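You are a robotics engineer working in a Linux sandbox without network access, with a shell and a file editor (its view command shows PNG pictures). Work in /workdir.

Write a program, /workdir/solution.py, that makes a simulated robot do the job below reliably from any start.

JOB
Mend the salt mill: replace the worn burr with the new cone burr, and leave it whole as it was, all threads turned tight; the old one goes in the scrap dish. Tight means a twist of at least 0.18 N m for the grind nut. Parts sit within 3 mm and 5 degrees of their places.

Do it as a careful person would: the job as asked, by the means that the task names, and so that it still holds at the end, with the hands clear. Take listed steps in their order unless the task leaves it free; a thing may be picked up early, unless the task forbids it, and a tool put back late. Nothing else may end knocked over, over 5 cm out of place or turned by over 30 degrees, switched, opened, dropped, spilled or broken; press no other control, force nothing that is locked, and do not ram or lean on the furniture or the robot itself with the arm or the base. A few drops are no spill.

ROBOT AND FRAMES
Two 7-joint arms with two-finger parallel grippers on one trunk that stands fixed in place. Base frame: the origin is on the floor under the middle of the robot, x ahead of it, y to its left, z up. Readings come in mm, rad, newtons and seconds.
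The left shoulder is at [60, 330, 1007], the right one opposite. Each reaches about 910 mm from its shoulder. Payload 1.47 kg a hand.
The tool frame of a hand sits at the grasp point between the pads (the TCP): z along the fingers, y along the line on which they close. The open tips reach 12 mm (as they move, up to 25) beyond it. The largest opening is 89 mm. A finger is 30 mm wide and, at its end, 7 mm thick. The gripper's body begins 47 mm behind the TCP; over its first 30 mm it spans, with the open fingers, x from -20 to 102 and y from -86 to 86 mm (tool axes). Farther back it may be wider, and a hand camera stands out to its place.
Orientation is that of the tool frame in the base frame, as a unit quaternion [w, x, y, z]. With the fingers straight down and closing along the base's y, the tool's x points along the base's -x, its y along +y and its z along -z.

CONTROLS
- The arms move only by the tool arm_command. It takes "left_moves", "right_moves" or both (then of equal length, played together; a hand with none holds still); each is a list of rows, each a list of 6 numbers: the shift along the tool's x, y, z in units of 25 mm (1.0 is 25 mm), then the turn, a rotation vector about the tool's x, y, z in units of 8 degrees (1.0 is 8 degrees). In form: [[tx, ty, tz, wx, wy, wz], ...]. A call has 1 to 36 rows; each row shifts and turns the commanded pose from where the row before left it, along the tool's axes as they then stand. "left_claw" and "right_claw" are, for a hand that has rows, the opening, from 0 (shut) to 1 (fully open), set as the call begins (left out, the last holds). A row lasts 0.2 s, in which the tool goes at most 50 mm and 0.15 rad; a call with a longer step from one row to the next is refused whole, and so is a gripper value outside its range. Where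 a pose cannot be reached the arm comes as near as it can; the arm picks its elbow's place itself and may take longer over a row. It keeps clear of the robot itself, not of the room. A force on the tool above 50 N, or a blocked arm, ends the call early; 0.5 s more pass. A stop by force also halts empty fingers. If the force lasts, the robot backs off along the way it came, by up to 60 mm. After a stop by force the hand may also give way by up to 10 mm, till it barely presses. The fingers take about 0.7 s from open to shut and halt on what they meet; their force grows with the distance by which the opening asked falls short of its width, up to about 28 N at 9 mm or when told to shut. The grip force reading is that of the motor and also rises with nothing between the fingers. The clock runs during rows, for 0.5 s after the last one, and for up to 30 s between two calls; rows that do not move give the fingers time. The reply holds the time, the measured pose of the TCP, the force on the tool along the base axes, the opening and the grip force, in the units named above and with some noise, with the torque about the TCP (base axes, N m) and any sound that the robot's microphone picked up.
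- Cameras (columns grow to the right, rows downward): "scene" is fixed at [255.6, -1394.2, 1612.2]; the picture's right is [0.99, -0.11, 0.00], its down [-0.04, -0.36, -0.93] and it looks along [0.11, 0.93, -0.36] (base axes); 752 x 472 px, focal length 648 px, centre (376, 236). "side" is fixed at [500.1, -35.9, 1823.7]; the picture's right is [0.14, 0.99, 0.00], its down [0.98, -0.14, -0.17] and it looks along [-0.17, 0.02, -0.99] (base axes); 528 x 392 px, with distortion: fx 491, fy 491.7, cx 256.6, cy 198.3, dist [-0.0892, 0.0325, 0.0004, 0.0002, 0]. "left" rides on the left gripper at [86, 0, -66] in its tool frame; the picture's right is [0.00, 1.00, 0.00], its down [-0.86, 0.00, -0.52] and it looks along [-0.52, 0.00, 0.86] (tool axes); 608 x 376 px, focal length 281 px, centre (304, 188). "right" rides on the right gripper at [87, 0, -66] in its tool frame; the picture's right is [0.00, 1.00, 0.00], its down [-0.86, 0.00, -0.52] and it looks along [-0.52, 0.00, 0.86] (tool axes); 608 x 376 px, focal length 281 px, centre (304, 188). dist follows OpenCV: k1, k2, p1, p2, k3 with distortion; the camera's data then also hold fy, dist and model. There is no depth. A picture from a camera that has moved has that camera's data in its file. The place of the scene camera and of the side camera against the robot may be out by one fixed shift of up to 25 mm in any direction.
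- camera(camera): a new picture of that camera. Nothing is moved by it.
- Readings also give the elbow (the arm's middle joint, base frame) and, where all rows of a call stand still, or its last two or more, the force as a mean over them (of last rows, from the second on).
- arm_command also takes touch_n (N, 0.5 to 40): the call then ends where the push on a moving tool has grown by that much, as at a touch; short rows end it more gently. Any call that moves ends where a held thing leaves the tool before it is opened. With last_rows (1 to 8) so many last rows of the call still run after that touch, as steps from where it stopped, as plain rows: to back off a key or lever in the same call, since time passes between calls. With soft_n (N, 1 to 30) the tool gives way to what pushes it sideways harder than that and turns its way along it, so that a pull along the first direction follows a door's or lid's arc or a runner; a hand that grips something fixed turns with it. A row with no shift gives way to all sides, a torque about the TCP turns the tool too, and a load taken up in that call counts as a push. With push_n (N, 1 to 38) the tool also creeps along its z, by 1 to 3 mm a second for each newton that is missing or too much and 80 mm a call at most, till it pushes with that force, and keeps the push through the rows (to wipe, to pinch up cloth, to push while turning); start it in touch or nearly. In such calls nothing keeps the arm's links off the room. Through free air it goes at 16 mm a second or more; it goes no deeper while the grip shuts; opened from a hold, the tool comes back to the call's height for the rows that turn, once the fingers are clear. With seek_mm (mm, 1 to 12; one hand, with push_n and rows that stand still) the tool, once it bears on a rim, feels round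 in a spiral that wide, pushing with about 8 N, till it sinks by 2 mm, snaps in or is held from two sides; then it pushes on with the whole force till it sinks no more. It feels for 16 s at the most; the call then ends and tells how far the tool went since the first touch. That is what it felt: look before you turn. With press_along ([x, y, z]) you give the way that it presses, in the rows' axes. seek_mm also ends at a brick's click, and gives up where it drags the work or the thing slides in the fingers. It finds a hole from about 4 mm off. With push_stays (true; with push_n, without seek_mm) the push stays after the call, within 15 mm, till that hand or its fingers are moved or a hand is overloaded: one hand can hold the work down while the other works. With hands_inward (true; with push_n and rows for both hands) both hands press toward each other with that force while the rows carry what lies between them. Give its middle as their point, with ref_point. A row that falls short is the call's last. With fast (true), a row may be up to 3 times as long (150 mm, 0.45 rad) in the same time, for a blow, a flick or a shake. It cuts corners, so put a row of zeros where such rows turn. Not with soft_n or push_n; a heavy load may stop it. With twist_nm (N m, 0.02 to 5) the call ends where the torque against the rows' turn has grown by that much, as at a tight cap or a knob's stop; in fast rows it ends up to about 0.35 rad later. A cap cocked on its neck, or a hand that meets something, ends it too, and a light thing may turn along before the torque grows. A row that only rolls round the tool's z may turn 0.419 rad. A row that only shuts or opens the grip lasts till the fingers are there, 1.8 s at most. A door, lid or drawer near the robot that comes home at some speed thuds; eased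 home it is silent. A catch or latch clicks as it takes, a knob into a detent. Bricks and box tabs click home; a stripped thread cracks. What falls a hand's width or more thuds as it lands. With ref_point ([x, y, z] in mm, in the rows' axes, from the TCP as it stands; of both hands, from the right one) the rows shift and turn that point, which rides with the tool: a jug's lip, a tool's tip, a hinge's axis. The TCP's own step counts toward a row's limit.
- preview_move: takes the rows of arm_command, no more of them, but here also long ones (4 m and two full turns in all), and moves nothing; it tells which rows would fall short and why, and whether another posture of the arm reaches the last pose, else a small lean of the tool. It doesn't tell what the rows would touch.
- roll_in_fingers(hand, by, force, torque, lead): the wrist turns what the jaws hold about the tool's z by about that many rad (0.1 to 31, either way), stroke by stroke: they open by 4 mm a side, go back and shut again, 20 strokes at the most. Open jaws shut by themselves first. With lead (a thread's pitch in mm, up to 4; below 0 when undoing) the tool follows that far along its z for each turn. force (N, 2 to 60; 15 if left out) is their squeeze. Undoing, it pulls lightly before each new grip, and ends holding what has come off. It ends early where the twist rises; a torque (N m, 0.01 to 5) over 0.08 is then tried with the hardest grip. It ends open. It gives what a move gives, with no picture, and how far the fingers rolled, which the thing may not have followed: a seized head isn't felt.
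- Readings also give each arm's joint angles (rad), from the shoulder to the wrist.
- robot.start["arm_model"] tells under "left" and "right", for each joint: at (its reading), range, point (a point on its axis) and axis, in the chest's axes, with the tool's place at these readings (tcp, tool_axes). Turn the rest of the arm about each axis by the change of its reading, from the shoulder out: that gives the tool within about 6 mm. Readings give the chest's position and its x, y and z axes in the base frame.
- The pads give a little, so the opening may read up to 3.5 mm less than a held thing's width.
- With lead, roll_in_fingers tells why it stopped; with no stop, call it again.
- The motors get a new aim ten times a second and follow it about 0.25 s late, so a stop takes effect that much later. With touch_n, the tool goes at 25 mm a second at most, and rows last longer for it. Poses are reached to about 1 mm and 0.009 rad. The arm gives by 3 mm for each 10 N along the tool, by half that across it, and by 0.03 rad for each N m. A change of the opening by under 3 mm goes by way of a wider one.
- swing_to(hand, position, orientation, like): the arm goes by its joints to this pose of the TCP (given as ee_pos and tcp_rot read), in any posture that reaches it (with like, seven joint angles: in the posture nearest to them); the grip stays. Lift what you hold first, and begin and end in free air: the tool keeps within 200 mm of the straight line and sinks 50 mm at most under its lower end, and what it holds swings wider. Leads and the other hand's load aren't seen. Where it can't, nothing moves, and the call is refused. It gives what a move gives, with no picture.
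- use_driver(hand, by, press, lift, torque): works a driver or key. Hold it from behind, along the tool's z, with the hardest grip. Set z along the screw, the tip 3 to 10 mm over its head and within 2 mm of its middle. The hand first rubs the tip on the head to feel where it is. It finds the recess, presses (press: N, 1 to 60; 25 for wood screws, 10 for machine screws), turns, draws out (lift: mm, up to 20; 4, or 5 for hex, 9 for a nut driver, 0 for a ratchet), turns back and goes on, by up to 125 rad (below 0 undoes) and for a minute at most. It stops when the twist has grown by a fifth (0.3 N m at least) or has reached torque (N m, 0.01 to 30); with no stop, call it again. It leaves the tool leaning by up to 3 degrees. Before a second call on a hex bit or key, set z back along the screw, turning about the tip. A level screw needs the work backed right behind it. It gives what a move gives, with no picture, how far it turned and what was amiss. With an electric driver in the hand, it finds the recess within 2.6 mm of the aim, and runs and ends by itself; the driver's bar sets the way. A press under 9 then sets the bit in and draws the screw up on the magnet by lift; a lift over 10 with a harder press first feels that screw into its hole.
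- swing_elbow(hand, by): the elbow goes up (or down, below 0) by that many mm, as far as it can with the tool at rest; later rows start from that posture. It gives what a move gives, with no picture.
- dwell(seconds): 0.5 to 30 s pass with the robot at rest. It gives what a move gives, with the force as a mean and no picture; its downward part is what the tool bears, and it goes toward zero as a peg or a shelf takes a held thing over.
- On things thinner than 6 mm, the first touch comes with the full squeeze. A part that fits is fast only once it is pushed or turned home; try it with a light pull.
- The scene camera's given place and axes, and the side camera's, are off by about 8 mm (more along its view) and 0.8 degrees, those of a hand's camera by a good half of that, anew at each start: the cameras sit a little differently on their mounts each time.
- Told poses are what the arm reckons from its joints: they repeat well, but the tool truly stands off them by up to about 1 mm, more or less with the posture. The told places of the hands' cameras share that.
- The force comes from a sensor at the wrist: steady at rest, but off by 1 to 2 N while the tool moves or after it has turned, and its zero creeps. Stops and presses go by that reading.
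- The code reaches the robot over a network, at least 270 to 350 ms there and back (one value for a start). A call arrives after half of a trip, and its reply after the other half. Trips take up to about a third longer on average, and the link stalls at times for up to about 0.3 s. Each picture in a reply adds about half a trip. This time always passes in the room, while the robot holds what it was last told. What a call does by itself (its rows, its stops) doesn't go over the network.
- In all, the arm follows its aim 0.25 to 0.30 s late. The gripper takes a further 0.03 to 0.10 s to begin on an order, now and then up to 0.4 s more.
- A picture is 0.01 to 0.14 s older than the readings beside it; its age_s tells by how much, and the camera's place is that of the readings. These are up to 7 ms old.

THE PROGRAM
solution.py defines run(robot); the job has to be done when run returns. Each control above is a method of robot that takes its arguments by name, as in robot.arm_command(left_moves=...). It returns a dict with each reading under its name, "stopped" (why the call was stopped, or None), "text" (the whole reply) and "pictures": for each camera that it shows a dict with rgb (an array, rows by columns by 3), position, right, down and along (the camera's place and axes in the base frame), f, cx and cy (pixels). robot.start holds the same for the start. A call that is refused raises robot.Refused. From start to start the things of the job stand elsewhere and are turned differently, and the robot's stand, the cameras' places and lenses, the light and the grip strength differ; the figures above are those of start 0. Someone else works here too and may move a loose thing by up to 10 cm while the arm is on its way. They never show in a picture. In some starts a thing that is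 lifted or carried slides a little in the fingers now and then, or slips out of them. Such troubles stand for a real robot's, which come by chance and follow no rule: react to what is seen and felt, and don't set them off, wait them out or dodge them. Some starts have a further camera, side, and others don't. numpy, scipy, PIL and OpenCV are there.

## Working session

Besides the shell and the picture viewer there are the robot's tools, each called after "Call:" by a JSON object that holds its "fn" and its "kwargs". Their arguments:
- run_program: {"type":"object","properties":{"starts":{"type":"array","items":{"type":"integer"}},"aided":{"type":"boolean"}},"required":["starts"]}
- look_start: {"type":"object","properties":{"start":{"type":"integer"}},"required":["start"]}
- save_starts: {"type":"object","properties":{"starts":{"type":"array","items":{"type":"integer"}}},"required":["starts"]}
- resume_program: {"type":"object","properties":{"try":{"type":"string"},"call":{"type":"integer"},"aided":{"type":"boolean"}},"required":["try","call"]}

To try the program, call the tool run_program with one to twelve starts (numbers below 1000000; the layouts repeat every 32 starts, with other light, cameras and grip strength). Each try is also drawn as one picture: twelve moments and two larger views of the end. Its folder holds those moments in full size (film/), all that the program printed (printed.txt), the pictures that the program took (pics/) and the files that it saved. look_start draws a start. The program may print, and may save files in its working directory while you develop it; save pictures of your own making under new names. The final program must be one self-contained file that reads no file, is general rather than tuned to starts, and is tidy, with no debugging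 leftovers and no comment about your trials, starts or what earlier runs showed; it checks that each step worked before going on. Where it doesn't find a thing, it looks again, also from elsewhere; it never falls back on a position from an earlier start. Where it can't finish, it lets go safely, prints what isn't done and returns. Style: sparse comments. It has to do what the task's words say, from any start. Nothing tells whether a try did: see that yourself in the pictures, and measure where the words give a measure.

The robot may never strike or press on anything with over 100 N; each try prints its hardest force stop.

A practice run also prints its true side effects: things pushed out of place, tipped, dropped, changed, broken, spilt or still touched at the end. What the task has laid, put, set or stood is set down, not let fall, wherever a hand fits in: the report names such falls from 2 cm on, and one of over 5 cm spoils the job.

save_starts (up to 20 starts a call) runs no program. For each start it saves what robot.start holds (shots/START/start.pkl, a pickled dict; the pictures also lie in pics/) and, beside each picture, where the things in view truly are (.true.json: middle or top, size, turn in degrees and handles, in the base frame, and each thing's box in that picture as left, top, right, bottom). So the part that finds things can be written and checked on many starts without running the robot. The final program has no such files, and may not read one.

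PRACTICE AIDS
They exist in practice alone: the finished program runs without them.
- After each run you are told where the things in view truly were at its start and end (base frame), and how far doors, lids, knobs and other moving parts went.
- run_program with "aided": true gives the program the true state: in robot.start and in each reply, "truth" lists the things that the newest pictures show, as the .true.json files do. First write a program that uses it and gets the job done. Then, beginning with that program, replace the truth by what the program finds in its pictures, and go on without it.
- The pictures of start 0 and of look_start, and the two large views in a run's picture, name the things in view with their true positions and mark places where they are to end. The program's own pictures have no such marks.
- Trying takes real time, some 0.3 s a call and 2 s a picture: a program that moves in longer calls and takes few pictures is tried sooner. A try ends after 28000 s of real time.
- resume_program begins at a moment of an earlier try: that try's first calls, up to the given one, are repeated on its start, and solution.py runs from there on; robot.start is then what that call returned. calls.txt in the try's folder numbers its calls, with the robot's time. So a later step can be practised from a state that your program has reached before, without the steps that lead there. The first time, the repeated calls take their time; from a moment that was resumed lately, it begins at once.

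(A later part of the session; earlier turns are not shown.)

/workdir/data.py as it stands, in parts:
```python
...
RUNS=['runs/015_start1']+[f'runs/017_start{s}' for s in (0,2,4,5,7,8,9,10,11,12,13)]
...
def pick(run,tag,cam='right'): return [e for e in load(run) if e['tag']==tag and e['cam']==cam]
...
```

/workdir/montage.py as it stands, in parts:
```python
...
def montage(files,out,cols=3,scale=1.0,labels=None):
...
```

View /workdir/v/m.png

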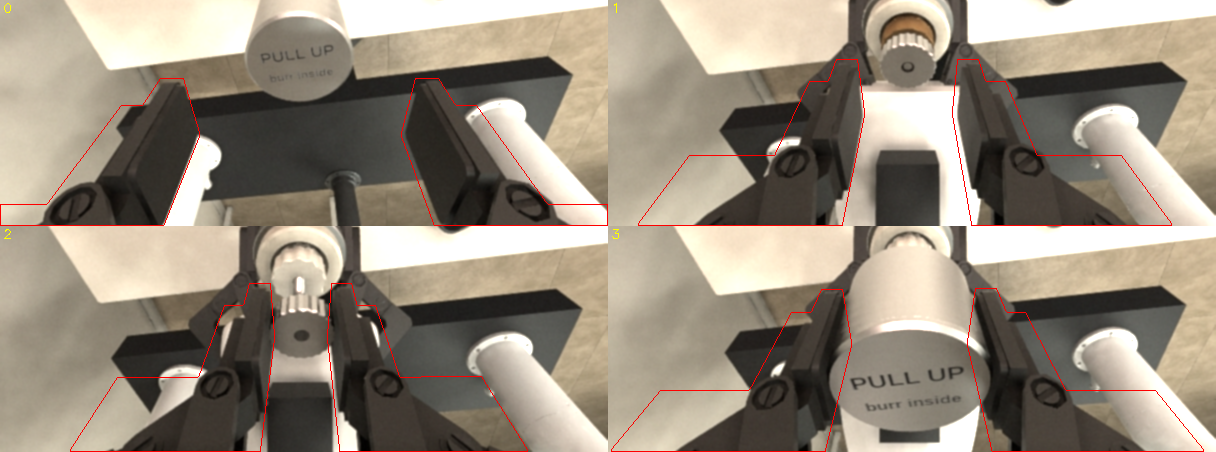

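```bash
cd /workdir && ls && cat aided2.py
```

```text
aided1.py
aided2.py
data.py
e1.py
e10.py
e2.py
e3.py
e4.py
e5.py
e6.py
e7.py
e8.py
e9.py
kin.py
lib0.py
montage.py
mounts.pkl
pics
runs
shots
solution.py
start0
t1.py
t2.py
truth.py
v
vis0.py
vis1.py
import json
import numpy as np
from scipy.spatial.transform import Rotation

COUNTER = 890.0
UP = np.array([0.0, 0.0, 1.0])
STILL = [0.0] * 6
WORK_YAW = -188.0
STROKE = 160.0
PARTS = {'mill cap': (28, 50, -12), 'grind nut': (14, 14, 11.5), 'worn burr': (14.5, 26, 11), 'cone burr': (14.5, 26, 11)}

def tool_axes(yaw, pitch=0.0):
    return Rotation.from_euler('ZY', [yaw, -pitch], degrees=True).as_matrix() @ np.diag([-1.0, 1.0, -1.0])

class Dropped(Exception): pass

class Arm:
    def __init__(self, job, side):
        self.job, self.side = job, side
        model = job.robot.start['arm_model'][side]
        pts = np.array(model['point']) + job.robot.start['chest position']
        self.shoulder = pts[0]
        self.span = np.linalg.norm(pts[3] - pts[1]) + np.linalg.norm(pts[5] - pts[3])
        self.yaw, self.pitch = 0.0, 0.0
        self.sync()
    def read(self, key): return self.job.state[f'{self.side}_{key}']
    @property
    def pos(self): return np.array(self.read('ee_pos'), float)
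    @property
    def axes(self): return Rotation.from_quat(np.roll(self.read('tcp_rot'), -1)).as_matrix()
    def sync(self): self.aim, self.aim_axes = self.pos, self.axes; self.goal = self.aim
    def slack(self, pos, axes):
        v = pos - 247 * axes[:, 2] - self.shoulder
        along = v @ axes[:, 2]
        return self.span - 12 - np.hypot(np.linalg.norm(v - along * axes[:, 2]) - 76, along)
    def leaned(self, pos, axes):
        out = pos - self.shoulder
        about = np.cross(out, UP); about /= np.linalg.norm(about)
        for deg in np.arange(0, 50, 0.5):
            a = Rotation.from_rotvec(about * np.radians(deg)).as_matrix() @ axes
            if self.slack(pos, a) >= 0: break
        return a
    def send(self, rows, width=None, **kw):
        args = {f'{self.side}_moves': [[float(v) for v in r] for r in rows]}
        if width is not None: args[f'{self.side}_claw'] = float(np.clip(width / 89, 0, 1))
        return self.job.note(self.job.robot.arm_command(**args, **kw))
    def go(self, pos=None, yaw=None, pitch=None, width=None, step=35.0, rest=0, wait=0, **kw):
        pos = self.goal if pos is None else np.array(pos, float)
        yaw = self.yaw if yaw is None else yaw
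        pitch = self.pitch if pitch is None else pitch
        d = np.linalg.norm(pos - self.aim)
        turn = 22.0 if d < 2 and pitch == 0 == self.pitch and self.slack(pos, tool_axes(0)) > 0 else 7.0
        n = int(np.ceil(max(d / step, np.hypot(yaw - self.yaw, pitch - self.pitch) / turn, 1)))
        rows, p, a, p0 = [STILL] * wait, self.aim, self.aim_axes, self.aim
        for t in np.arange(1, n + 1) / n:
            q = p0 + t * (pos - p0)
            b = self.leaned(q, tool_axes(self.yaw + t * (yaw - self.yaw), self.pitch + t * (pitch - self.pitch)))
            w = Rotation.from_matrix(a.T @ b).as_rotvec()
            k = int(np.ceil(max(np.linalg.norm(w) / (0.41 if np.linalg.norm(w[:2]) < 1e-4 and turn > 7 else 0.145), 1)))
            for _ in range(k):
                rows.append([*(a.T @ (q - p) / k / 25), *(np.degrees(w) / k / 8)])
                a = a @ Rotation.from_rotvec(w / k).as_matrix()
            p, a = q, b
        rows += [STILL] * rest
        self.aim, self.aim_axes, self.yaw, self.pitch = p, a, yaw, pitch
        while rows:
            r = self.send(rows[:36], width, **kw); rows = rows[36:]
            if r['stopped']:
                self.sync()
                y = np.degrees(np.arctan2(-self.axes[0, 1], self.axes[1, 1]))
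                self.yaw = y + 360 * round((yaw - y) / 360)
                if 'touch_n' not in kw and 'twist_nm' not in kw or not ('changed by' in r['stopped'] or 'torque grew' in r['stopped']):
                    print('  STOP', self.side, r['stopped'])
                    if self.job.held and self.side == 'right': raise Dropped
                return r
        err = self.pos - self.aim
        if not self.job.loaded and 'touch_n' not in kw:
            if np.linalg.norm(err) > 4: print('  short', self.side, pos.round(), yaw, pitch, self.pos, self.read('joint angles'), [l for l in r['text'].split('\n') if not l.startswith(('left_', 'right_', 'chest', 'time'))])
            g = 1.0 if np.linalg.norm(err) > 2.5 else 0.6
            self.aim = self.aim + g * err
            self.aim_axes = self.aim_axes @ Rotation.from_rotvec(g * Rotation.from_matrix(self.aim_axes.T @ self.axes).as_rotvec()).as_matrix()
        self.goal = pos
        return r
    def settle(self):
        for _ in range(3):
            if np.linalg.norm(self.pos - self.goal) < 0.7: break
            self.go(rest=1)
    def grip(self, width):
        self.send([STILL], width); return self.read('grip_width')
    def force(self):
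        return np.array(self.send([STILL] * 2)[f'{self.side}_mean force'])
    def push(self, n, rows=6, **kw):
        r = self.send([STILL] * rows, push_n=n, **kw); self.sync()
        self.aim = self.aim - 0.72 * max(self.read('contact_force')[2], 0) * UP
        if r['stopped']: print('  push stop', r['stopped'][:200])
        return r
    def relax(self):
        self.job.loaded = True; self.go(); self.job.loaded = False

def hand_points(w):
    boxes = [((-15, 15), (w/2, w/2+14), (-35, 22)), ((-15, 15), (-w/2-14, -w/2), (-35, 22)), ((-18, 18), (-w/2-42, w/2+42), (-100, -40)),
             ((-38, 38), (-56, 56), (-200, -65)), ((-60, -38), (-20, 20), (-135, -95)), ((40, 110), (-14, 14), (-120, -55))]
    return np.vstack([np.stack(np.meshgrid(*[np.linspace(a, b, int((b-a)/14)+2) for a, b in box]), -1).reshape(-1, 3) for box in boxes])

class Job:
    def __init__(self, robot):
        self.robot, self.state, self.truth, self.log = robot, {}, {}, []
        self.held, self.rel, self.loaded = None, None, False
        self.note(robot.start)
        self.left, self.right = Arm(self, 'left'), Arm(self, 'right')
        self.mill_top = 155
        self.parked = {}
    def note(self, r):
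        self.state.update(r)
        if r.get('heard'): print(f"  [{self.state['time']}] heard", r['heard'])
        t = r.get('truth') or []
        for o in (t.get('things', []) if isinstance(t, dict) else t):
            old = self.truth.get(o['name']); self.truth[o['name']] = o
            if 'centre' not in o: continue
            if o['name'] == self.held:
                rel = np.r_[self.right.axes.T @ (np.array(o['centre']) - self.right.pos), o['tilt']]
                if self.rel is None or np.abs(rel - self.rel).max() > 1.8:
                    if self.rel is not None: print(f"  [{self.state['time']}] SLID {self.held} {self.rel.round(1)} -> {rel.round(1)} tcp {self.right.pos} w {self.right.read('grip_width')}")
                    self.rel = rel
            elif old and np.linalg.norm(np.array(o['centre'][:2]) - old['centre'][:2]) > 4 and o['name'] in (*PARTS, 'salt mill', 'scrap dish'):
                print(f"  [{self.state['time']}] MOVED {o['name']} {old['centre']} {old['yaw']} -> {o['centre']} {o['yaw']} tilt {o['tilt']} L {self.state['left_ee_pos']} R {self.state['right_ee_pos']}")
        return r
    def look(self, tag, cam='right'):
        r = self.note(self.robot.camera(camera=cam))
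        self.log.append(dict(tag=tag, cam=cam, time=self.state['time'], pos=self.state[cam + '_ee_pos'], rot=self.state[cam + '_tcp_rot'], width=self.state[cam + '_grip_width'],
                             held=self.held, truth={n: o for n, o in self.truth.items() if n in (*PARTS, 'salt mill', 'scrap dish', 'teaspoon')}))
        json.dump(self.log, open('log.json', 'w'))
    def xy(self, name): return np.array(self.truth[name]['centre'][:2])
    def at(self, xy, h): return np.array([xy[0], xy[1], COUNTER + h])
    def say(self, s): print(f"[{self.state['time']:.0f}] {s}", flush=True)

    def best_pose(self, pos, width, leans=(0,), prefer=None, skip=()):
        obs = [(*self.xy('salt mill'), 30, 116), (*self.xy('salt mill'), 28 if self.mill_top == 155 else 15, self.mill_top)]
        obs += [(*self.xy(n), PARTS[n][0], PARTS[n][1]) for n in self.parked if n not in skip]
        if 'scrap dish' in self.truth and 'scrap dish' not in skip: obs.append((*self.xy('scrap dish'), 60, 20))
        if 'kettle base' in self.truth: obs.append((*self.xy('kettle base'), 110, 240))
        obs = np.array(obs); H = hand_points(width); out = pos - self.right.shoulder
        radial = np.degrees(np.arctan2(out[1], out[0])); best = None
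        for pitch in leans:
            for yaw in np.arange(radial - 335, radial - 20, 10):
                a = tool_axes(yaw, pitch)
                if self.right.slack(pos, a) < 5: continue
                P = H @ a.T + pos
                c = np.maximum(np.linalg.norm(P[:, None, :2] - obs[:, :2], axis=2) - obs[:, 2], P[:, None, 2] - COUNTER - obs[:, 3]).min()
                s = min(c, 25) - 0.8 * abs(pitch) - 0.02 * abs(yaw - (self.right.yaw if prefer is None else prefer))
                if best is None or s > best[0]: best = (s, yaw, pitch, c)
        return best[1], best[2]

    def travel(self, pos, yaw, pitch=0.0, width=None):
        arm = self.right
        top = max(COUNTER + 195, pos[2])
        if arm.goal[2] < top - 2: arm.go([*arm.goal[:2], top], step=25)
        arm.go([*pos[:2], top], yaw, pitch, width, step=30)
        if pos[2] < top: arm.go(pos, step=25)

    def hold_mill(self, tag):
        L, R = self.left, self.right
        d = np.array([np.cos(np.radians(-8)), np.sin(np.radians(-8)), 0])
        for _ in range(4):
            m = self.xy('salt mill')
            self.travel(self.at(m, 200), WORK_YAW, width=89); self.look(tag + '_above')
            m = self.xy('salt mill'); g = self.at(m, 76) - 8 * d
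            if L.pitch == 0: L.go([g[0] - 110, max(g[1] + 120, 150), COUNTER + 200], -8, 55, 89)
            L.go(g - 130 * d + 40 * UP); L.go(g - 75 * d)
            self.look(tag + '_pre'); self.look(tag + '_pre', 'left')
            if np.linalg.norm(self.xy('salt mill') - m) < 4: break
            L.go(g - 150 * d + 60 * UP)
        L.go(g, step=15); L.settle(); w = L.grip(0)
        self.say(f"held {w} F {L.read('contact_force')} mill {self.truth['salt mill']['centre']} tilt {self.truth['salt mill']['tilt']}")
        for y in (WORK_YAW + 70, WORK_YAW - 70):
            R.go(self.at(self.xy('salt mill'), 185), y); self.look(tag + '_held')
        self.axis = self.xy('salt mill')
        R.go(yaw=WORK_YAW)

    def let_go(self):
        L = self.left
        d = np.array([np.cos(np.radians(-8)), np.sin(np.radians(-8)), 0])
        L.grip(89); L.go(L.goal - 75 * d, step=20); L.go(L.goal - 40 * d + 100 * UP)
        L.go([330, 380, 1150], 0, 0)

    def free_spot(self, r):
        m = self.xy('salt mill'); best = None
        edge = self.truth['kitchen scale']['centre'][0] - 355 if 'kitchen scale' in self.truth else m[0] - 120
        for x in np.arange(edge + 70, edge + 190, 10):
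            for y in np.arange(m[1] - 330, m[1] - 110, 10):
                p = np.array([x, y])
                c = min([np.linalg.norm(p - self.xy(n)) - PARTS[n][0] for n in self.parked] + [np.linalg.norm(p - self.xy('scrap dish')) - 65, np.linalg.norm(p - m) - 70]) - r
                s = min(c, 55) - 0.1 * np.linalg.norm(p - m) - 0.1 * abs(x - edge - 130)
                if best is None or s > best[0]: best = (s, p)
        return best[1]

    def close_on(self, name):
        w = self.right.grip(0)
        self.held, self.rel = name, None
        self.look('grip_' + name)
        return abs(w - 2 * PARTS[name][0]) < 3

    def put(self, name, xy, yaw, pitch=0.0, floor=0.0):
        R = self.right; r, h, over = PARTS[name]
        z = floor + h + over
        self.travel(self.at(xy, z + 16), yaw, pitch); self.look('carry_' + name)
        R.go(self.at(xy, z - 6), step=3, touch_n=2)
        self.say(f"put {name} dz {R.pos[2] - COUNTER - z:.1f}")
        self.held = None
        R.grip(min(2 * r + 22, 89)); self.parked[name] = xy
        R.go(R.goal + 45 * UP, step=20); self.look('put_' + name)

    def pick(self, name, prefer=None):
        R = self.right; r, h, over = PARTS[name]; width = min(2 * r + 24, 89)
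        for _ in range(5):
            o = self.truth[name]
            if 10 < o['tilt'] < 170: print(f'{name} tipped {o}'); raise Dropped
            xy = self.xy(name); pos = self.at(xy, h + over)
            yaw, pitch = self.best_pose(pos, width, (0, 10, -10, 18, -18, 26, -26, 34, -34), prefer, (name,))
            if prefer is not None and pitch == 0: yaw = prefer
            self.travel(pos + 100 * UP, yaw, pitch, width); self.look('far_' + name)
            if np.linalg.norm(self.xy(name) - xy) > 5: continue
            R.go(pos + (h + 14 - (h + over - 22)) * UP, step=25); self.look('near_' + name)
            if np.linalg.norm(self.xy(name) - xy) > 5: continue
            R.go(pos, step=15); R.settle()
            if self.close_on(name):
                self.parked.pop(name, None); return
            self.held = None; R.grip(width)
        raise RuntimeError('pick')

    def insert(self, name, rim, seat, n=5):
        R = self.right; r, h, over = PARTS[name]
        self.travel(self.at(self.axis, max(144, self.mill_top) + 12 + h + over), WORK_YAW); self.look('over_' + name)
        off = self.xy(name) - R.pos[:2]
        xy = self.axis - off
        R.go(self.at(xy, rim + 3 + h + over), step=10); R.settle(); self.look('ready_' + name)
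        R.go(self.at(xy, seat + h + over - 4), step=2.5, touch_n=2)
        z0 = R.pos[2] - COUNTER - h - over
        R.push(n); z1 = R.pos[2] - COUNTER - h - over
        if z1 > rim - 3: R.push(8, 3, seek_mm=5)
        for _ in range(3):
            if R.pos[2] - COUNTER - h - over > seat + 1.5: R.push(n, 8)
        self.say(f"insert {name} touch {z0:.1f} push {z1:.1f} end {R.pos[2] - COUNTER - h - over:.1f} seat {seat} F {R.read('contact_force')} {self.truth[name]['centre']} {self.truth[name]['tilt']}")
        R.relax(); print('   relaxed', R.read('contact_force'))

    def retry(self, name, fn):
        for _ in range(3):
            try: return fn()
            except Dropped:
                self.held = None; self.right.grip(0); self.look('drop_' + name); self.note(self.robot.camera(camera='scene')); self.note(self.robot.dwell(seconds=2))
                self.loaded = False
                self.say(f"DROPPED {self.truth[name]} tcp {self.right.pos}")
                self.parked[name] = self.xy(name)
                o = self.truth[name]
                if o['foot_top_z'][0] > COUNTER + 6 or o['foot_top_z'][0] < COUNTER - 6: raise
                self.travel(self.at(self.xy(name), 170), WORK_YAW, width=60); self.look('dropped_' + name)
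                self.pick(name, WORK_YAW)

    def run(self):
        L, R = self.left, self.right
        self.look('start')
        L.go([330, 380, 1150], 0, 0)
        for y in (60, -120, -300):
            R.go([400, y, 1150], -20 if y < -200 else 0, 0); self.look('survey')
        self.parked['cone burr'] = self.xy('cone burr')
        R.go([420, -200, 1130], -100)
        self.hold_mill('cap')
        R.go(self.at(self.axis, 155 - 12), step=15); R.settle(); self.close_on('mill cap')
        self.loaded = True; R.go(R.goal + 22 * UP, step=3); self.loaded = False
        self.mill_top = 145
        self.retry('mill cap', lambda: self.put('mill cap', self.free_spot(28), WORK_YAW))
        self.travel(self.at(self.axis, 185), WORK_YAW, width=44); self.look('nut_on')
        self.axis = self.xy('salt mill')
        z = 145 + 11.5; R.go(self.at(self.axis, z), step=15); R.settle()
        for k in range(25):
            R.go(self.at(self.axis, z), WORK_YAW - STROKE / 2, width=40, wait=2 if k else 0); R.grip(0)
            z += STROKE / 360; self.loaded = True
            f0 = R.go(self.at(self.axis, z), WORK_YAW + STROKE / 2, rest=2 * (k > 11))
            if k > 11:
                f0 = f0['right_mean force'][2]; z0 = R.pos[2]
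                f1 = R.go(self.at(self.axis, z + 4), rest=3)['right_mean force'][2]
                print('   pull', k, f0, f1, round(R.pos[2] - z0, 1), self.truth['grind nut']['centre'], self.truth['grind nut']['yaw'])
                if f1 > -2.5 and R.pos[2] - z0 > 2.2: break
                R.go(self.at(self.axis, z))
            self.loaded = False
        self.loaded = False
        self.held, self.rel = 'grind nut', None
        R.go(R.goal + 12 * UP, step=4); self.look('nut_off'); self.mill_top = 144
        self.retry('grind nut', lambda: self.put('grind nut', self.free_spot(14), WORK_YAW))
        self.travel(self.at(self.axis, 180), WORK_YAW, width=46); self.look('worn_on')
        R.go(self.at(self.axis, 131 + 11), step=15); R.settle(); self.close_on('worn burr')
        def scrap():
            R.go(R.goal + 48 * UP, step=6); self.look('worn_off')
            self.let_go()
            for _ in range(3):
                xy = self.xy('scrap dish'); pos = self.at(xy, 41)
                yaw, pitch = self.best_pose(pos, 50, (0, 6, -6, 12, -12, 18, -18, 26, -26), None, ('scrap dish',))
                self.travel(pos + 90 * UP, yaw, pitch); self.look('far_dish')
                if np.linalg.norm(self.xy('scrap dish') - xy) < 5: break
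            R.go(pos + 30 * UP, step=20); self.look('near_dish')
            R.go(pos - 8 * UP, step=3, touch_n=2); self.held = None
            R.grip(48); R.go(R.goal + 50 * UP, step=20); self.look('put_worn burr')
            self.say(f"scrap {self.truth['worn burr']['centre']} tilt {self.truth['worn burr']['tilt']} dish {xy} pitch {pitch}")
        self.retry('worn burr', scrap)
        self.pick('cone burr')
        def stage():
            xy = self.free_spot(14.5); pitch = R.pitch
            yaw, _ = self.best_pose(self.at(xy, 37), 52, (pitch,))
            self.put('cone burr', xy, yaw, pitch)
        self.retry('cone burr', stage)
        self.hold_mill('bare')
        self.pick('cone burr', WORK_YAW)
        self.retry('cone burr', lambda: self.insert('cone burr', 144, 105))
        self.held = None; R.grip(46); R.go(self.at(self.axis, 180), step=15); self.look('burr_on')
        self.pick('grind nut', WORK_YAW)
        self.retry('grind nut', lambda: self.insert('grind nut', 144, 137))
        self.held = None; z = 151 + 11.5
        for k in range(25):
            R.go(self.at(self.axis, z), WORK_YAW + STROKE / 2, width=40, wait=2); R.grip(0)
            z -= STROKE / 360
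            self.loaded = True; r = R.go(self.at(self.axis, z), WORK_YAW - STROKE / 2, twist_nm=0.15 if k > 10 else 0.25); self.loaded = False
            if k in (0, 6, 12): print('   screw', k, (R.pos - R.aim).round(1), R.read('contact_force'), R.read('ft_torque'), self.truth['grind nut']['centre'], R.read('gripper_force'))
            if r['stopped']:
                self.say(f"twist stop k {k} yaw {R.yaw:.0f} T {R.read('ft_torque')} {L.read('ft_torque')} nut {self.truth['grind nut']['centre']} {self.truth['grind nut']['yaw']} {r['stopped'][:30]}")
                if self.truth['grind nut']['centre'][2] < 1028.5: break
        R.go(self.at(self.axis, 156.5), WORK_YAW + 30, width=40, wait=2); R.force(); t0 = R.read('ft_torque')[2]; l0 = L.read('ft_torque')[2]; R.grip(0); T = []
        self.loaded = True
        for k in range(14):
            R.go(yaw=R.yaw - 4); T.append((round(R.read('ft_torque')[2] - t0, 2), round(L.read('ft_torque')[2] - l0, 2), int((self.truth['grind nut']['yaw'] - self.truth['salt mill']['yaw'] + 180) % 360 - 180)))
        self.loaded = False
        self.say(f'tight {T}')
        R.grip(44); R.go(self.at(self.axis, 185), WORK_YAW, step=15); self.look('nut_back'); self.mill_top = 145
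        self.pick('mill cap', WORK_YAW)
        self.retry('mill cap', lambda: self.insert('mill cap', 115, 105, 18))
        self.held = None; R.grip(89); R.go(self.at(self.axis, 195), step=15); self.look('cap_back')
        self.let_go(); self.look('end')
        self.say(str([(n, self.truth[n]['centre'], self.truth[n]['yaw'], self.truth[n]['tilt']) for n in ('salt mill', 'mill cap')]))

def run(robot):
    try: Job(robot).run()
    except Dropped: print('ended by drop')
```

```bash
cd /workdir && cat vis1.py && cat data.py && cat t1.py && cat t2.py
```

```text
from collections import namedtuple

import cv2
import numpy as np
from scipy.optimize import least_squares
from scipy.spatial.transform import Rotation

COUNTER = 890.0
UP = np.array([0.0, 0.0, 1.0])

Part = namedtuple('Part', 'name radius foot height face hole sink')
CAP = Part('cap', 28.0, 28.0, 50.0, 26.0, 0.0, -12.0)
NUT = Part('grind nut', 14.0, 14.0, 14.0, 13.5, 3.5, 14.0)
WORN = Part('worn burr', 14.5, 11.0, 26.0, 14.0, 3.6, 13.5)
NEW = Part('new burr', 14.5, 11.0, 26.0, 14.0, 3.6, 13.5)
SEAT, RING_TOP, SHAFT_TOP = 105.0, 115.0, 144.0


def at(xy, height=0.0):
    return np.array([xy[0], xy[1], COUNTER + height])


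def grid(centre, half, step):
    x, y = np.meshgrid(*[np.arange(-h, h + step / 2, step) for h in np.broadcast_to(half, 2)], indexing='ij')
    return np.stack([x, y, 0 * x], -1) + centre


def arc(radius, height, middle=0.0, half=np.pi, count=40):
    angle = middle + half * (2 * np.arange(count) + 1 - count) / count
    c, s = np.cos(angle), np.sin(angle)
    return np.column_stack([radius * c, radius * s, np.full(count, height), -s, c, 0 * c])


def sides(eye, low, high, count=10):
    """Where a cone between two (radius, height) circles is seen against its background."""
    lines = []
    for sign in (1, -1):
        angle = np.arctan2(eye[1], eye[0]) + sign * np.arccos(min(high[0] / np.hypot(*eye[:2]), 1))
        a, b = [np.array([r * np.cos(angle), r * np.sin(angle), h]) for r, h in (low, high)]
        lines.append(np.hstack([np.linspace(a, b, count), np.tile((b - a) / np.linalg.norm(b - a), (count, 1))]))
    return np.vstack(lines)


def finger_boxes(width):
    tip = 26.5 - 14.5 * (width / 89) ** 2.4
    half = width / 2
    return [((-15, 15), (half, half + 7), (-25, tip)), ((-15, 15), (half + 6, half + 14), (-40, tip - 14)),
            ((-19, 19), (half + 4, half + 34), (-58, tip - 48))]


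class View:
    """A picture of the working hand's camera, with the tool's pose and the camera's mounting error."""

    def __init__(self, picture, tcp, axes, width, mount):
        self.tcp, self.axes, self.mount = tcp, axes, mount
        self.origin = np.array(picture['position'], float)
        self.frame = np.array([picture['right'], picture['down'], picture['along']], float).T
        self.focal, self.centre = picture['f'], np.array([picture['cx'], picture['cy']]) - 0.5
        self.rgb = cv2.GaussianBlur(picture['rgb'].astype(np.float32), (0, 0), 0.8)
        self.grey = self.rgb.mean(2)
        hidden = np.zeros(self.grey.shape, np.uint8)
        for box in finger_boxes(width):
            for sign in (1, -1):
                corners = np.stack(np.meshgrid(*box), -1).reshape(-1, 3) * [1, sign, 1]
                pixels = self.project(corners @ axes.T + tcp).astype(np.int32)
                cv2.fillConvexPoly(hidden, cv2.convexHull(pixels), 1)
        margin = 5 if mount.any() else 25
        self.seen = 1 - cv2.dilate(hidden, np.ones((margin, margin), np.uint8)).astype(np.float32)
        light = np.log(self.rgb + 0.15 * np.percentile(self.grey, 80))
        gx, gy = cv2.Sobel(light, -1, 1, 0, scale=0.125), cv2.Sobel(light, -1, 0, 1, scale=0.125)
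        xx, yy, xy = (gx * gx).mean(2), (gy * gy).mean(2), (gx * gy).mean(2)
        energy = cv2.GaussianBlur(xx + yy, (0, 0), 1.8) + 3 * np.percentile(xx + yy, 30) + 0.012 ** 2
        self.edges = np.dstack([(xx - yy) / energy * self.seen, 2 * xy / energy * self.seen, self.seen])

    @property
    def eye(self):
        return self.origin + self.frame @ self.mount[:3]

    def project(self, points, mount=None):
        mount = self.mount if mount is None else mount
        frame = self.frame @ Rotation.from_rotvec(mount[3:]).as_matrix()
        p = (points - self.origin - self.frame @ mount[:3]) @ frame
        return self.focal * p[..., :2] / np.maximum(p[..., 2:], 1) + self.centre

    def sample(self, image, points):
        pixels = self.project(points).astype(np.float32)
        flat = pixels.reshape(-1, pixels.shape[-2], 2)
        values = np.concatenate([cv2.remap(image, flat[i:i + 30000], None, cv2.INTER_LINEAR) for i in range(0, len(flat), 30000)])
        return values.reshape(pixels.shape[:-1] + image.shape[2:])

    def match(self, outline, spots):
        """How well the picture's edges run along an outline put at each of the spots."""
        points = spots[..., None, :] + outline[:, :3]
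        u, v = np.moveaxis(self.project(points + outline[:, 3:]) - self.project(points), -1, 0)
        c, s, seen = np.moveaxis(self.sample(self.edges, points), -1, 0)
        along = (c * (v * v - u * u) - 2 * s * u * v) / (u * u + v * v + 1e-9)
        return along.sum(-1) / np.maximum(seen.sum(-1), 0.7 * len(outline))

    def fit(self, outline, guess, half, heights=(0.0,)):
        """The best place for an outline near a guess, and its score."""
        step = np.linalg.norm(guess - self.eye) / self.focal * 1.5
        spots = np.concatenate([grid(guess + h * UP, half, step).reshape(-1, 3) for h in heights])
        for _ in range(3):
            scores = self.match(outline, spots)
            best = spots[scores.argmax()]
            spots, step = grid(best, step, step / 4).reshape(-1, 3), step / 4
        return best, scores.max()


def face(part):
    return np.vstack([arc(part.face, 0.0, count=48)] + [arc(part.hole, 0.0, count=32)] * bool(part.hole))


def calibrate(views, pixels, guess):
    """The camera's mounting error and the place of a point that all views show."""
    def misfit(x):
        point = guess + [x[6], x[7], 0]
        errors = [v.project(point, x[:6]) - p for v, p in zip(views, pixels)]
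        return np.r_[np.ravel(errors), 0.4 * x[:3] / 5, 0.4 * x[3:6] / 0.008]
    result = least_squares(misfit, np.zeros(8), x_scale=[1, 1, 1, 0.005, 0.005, 0.005, 1, 1], loss='soft_l1')
    x = result.x
    return x[:6], guess + [x[6], x[7], 0], np.linalg.norm(result.fun[:-6].reshape(-1, 2), axis=1)
import json,glob,cv2,numpy as np,os
from scipy.spatial.transform import Rotation
RUNS=['runs/015_start1']+[f'runs/017_start{s}' for s in (0,2,4,5,7,8,9,10,11,12,13)]
def load(run):
    L=json.load(open(run+'/log.json'))
    fs=sorted(f for f in glob.glob(run+'/pics/*.png') if not os.path.basename(f).startswith('000_') and f.endswith(('right.png','left.png')))
    assert len(fs)==len(L),(run,len(fs),len(L))
    for e,f in zip(L,fs):
        e['file']=f; e['meta']=json.load(open(f[:-4]+'.json')); e['axes']=Rotation.from_quat(np.roll(e['rot'],-1)).as_matrix()
    return L
def pick(run,tag,cam='right'): return [e for e in load(run) if e['tag']==tag and e['cam']==cam]
def pic(e):
    d={k:(np.array(v) if isinstance(v,list) else v) for k,v in e['meta'].items()}
    d['rgb']=cv2.imread(e['file'])[:,:,::-1].copy(); return d
from vis1 import *; import data, pickle
np.set_printoptions(precision=2,suppress=True,linewidth=200)
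def view(e,m): return View(data.pic(e),np.array(e['pos']),e['axes'],e['width'],m)
if __name__=='__main__':
  M={}
  for r in data.RUNS:
    L=data.load(r); m=np.zeros(6)
    es=[e for e in L if e['cam']=='right' and e['tag'] in('survey','cap_above','cap_held','cap_back','far_mill cap','near_mill cap','put_mill cap')]
    for it in range(2):
        V=[];P=[];T=[];S=[]
        for e in es:
            v=view(e,m); c=np.array(e['truth']['mill cap']['centre'])+25*UP
            if v.sample(v.seen,c+arc(26,0)[:,:3]).mean()<0.8: continue
            p,s=v.fit(face(CAP),c,14 if it==0 else 4,(-6,-3,0,3,6) if it==0 else (-1,0,1))
            V.append(v);P.append(v.project(p));T.append(c);S.append(s)
        f=lambda x:np.r_[np.ravel([v.project(t,x)-p for v,p,t in zip(V,P,T)]),x[:3]/5,x[3:]/0.008]
        res=least_squares(f,m,x_scale=[1,1,1,.005,.005,.005],loss='soft_l1'); m=res.x
    M[r]=m; print(r[-7:],m[:3],np.degrees(m[3:]),'res',np.linalg.norm(res.fun[:-6].reshape(-1,2),axis=1).round(1),'minscore',round(min(S),2))
  pickle.dump(M,open('mounts.pkl','wb'))
from t1 import *
M=pickle.load(open('mounts.pkl','rb'))
def cases(tags,name,top):
    for r in data.RUNS:
        for e in data.load(r):
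            if e['cam']=='right' and e['tag'] in tags and name in e['truth'] and e['truth'][name]['tilt']<2:
                c=np.array(e['truth'][name]['centre'],float); c[2]+=top
                yield r,e,view(e,M[r]),c
if __name__=='__main__':
  for tags,name,top,radii in [(('near_grind nut','nut_on','nut_back','grip_grind nut'),'grind nut',7,[3,3.25,3.5,3.75,4,13,13.25,13.5,13.75,14]),
     (('near_cone burr','put_cone burr','grip_cone burr'),'cone burr',13,[3,3.25,3.5,3.75,4,13,13.5,14,14.5]),
     (('worn_on','grip_worn burr'),'worn burr',13,[13,13.5,14,14.5]),
     (('bare_above','bare_held'),'salt mill',43,[15.5,16,16.5,17,21,21.5,22,22.5,23]),
     (('cap_held','near_mill cap'),'mill cap',25,[25.5,25.75,26,26.25,26.5])]:
    C=list(cases(tags,name,top)); out=[]
    for rad in radii:
        F=[v.fit(arc(rad,0,count=60),c,1.5) for r,e,v,c in C]
        out.append(f"{rad}:{np.median([f[1] for f in F]):.2f}")
    print(name,len(C),*out)
  from montage import montage
  ims=[]
  for t in ('cap_above','nut_on','over_grind nut','over_mill cap'):
    r=data.RUNS[1]; e=data.pick(r,t)[0]; v=view(e,M[r]); im=np.clip(v.rgb[:,:,::-1]*1.8,0,255).astype(np.uint8).copy()
    cv2.drawContours(im,cv2.findContours((v.seen<.5).astype(np.uint8),cv2.RETR_LIST,cv2.CHAIN_APPROX_NONE)[0],-1,(0,0,255),1); ims.append(im[150:])
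  montage(ims,'v/m.png',2,1.0)
```

```bash
cd /workdir && cat montage.py && ls shots/0 shots/0/pics && ls runs | tail -40 && python -c "
from montage import montage
import cv2,glob
ims=[cv2.imread(sorted(glob.glob(f'shots/{s}/pics/*scene.png'))[0]) for s in (0,5,9,14)]
montage(ims,'v/m.png',2,1.0)
import data
ims=[]
for r in data.RUNS[:4]:
    ims+= [cv2.imread(e['file']) for e in data.pick(r,'survey')]
montage(ims,'v/m2.png',3,1.0)
"
```

```text
import sys,cv2,numpy as np
def montage(files,out,cols=3,scale=1.0,labels=None):
    ims=[]
    for i,f in enumerate(files):
        im=cv2.imread(f) if isinstance(f,str) else f
        if im is None: continue
        if scale!=1: im=cv2.resize(im,None,fx=scale,fy=scale,interpolation=cv2.INTER_AREA if scale<1 else cv2.INTER_CUBIC)
        im=im.copy()
        lab=labels[i] if labels else (f[-32:] if isinstance(f,str) else str(i))
        cv2.putText(im,lab,(3,12),cv2.FONT_HERSHEY_SIMPLEX,0.42,(0,255,255),1)
        ims.append(im)
    h=max(i.shape[0] for i in ims); w=max(i.shape[1] for i in ims)
    rows=(len(ims)+cols-1)//cols
    M=np.zeros((rows*h,cols*w,3),np.uint8)
    for k,im in enumerate(ims):
        r,c=divmod(k,cols); M[r*h:r*h+im.shape[0],c*w:c*w+im.shape[1]]=im
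    cv2.imwrite(out,M)
if __name__=='__main__':
    montage(sys.argv[4:],sys.argv[1],int(sys.argv[2]),float(sys.argv[3]))
shots/0:
pics
start.pkl

shots/0/pics:
000_left.json
000_left.png
000_left.true.json
000_right.json
000_right.png
000_right.true.json
000_scene.json
000_scene.png
000_scene.true.json
000_side.json
000_side.png
000_side.true.json
003_start3
004_start3
005_start3
006_start3
007_start3
008_start3
009_start3
010_start3
011_start3
012_start3
013_start3
014_start1
014_start4
015_start1
015_start4
016_start4
017_start0
017_start10
017_start11
017_start12
017_start13
017_start2
017_start4
017_start5
017_start6
017_start7
017_start8
017_start9
018_start2
019_start6
020_start0
021_start0
022_start0
```

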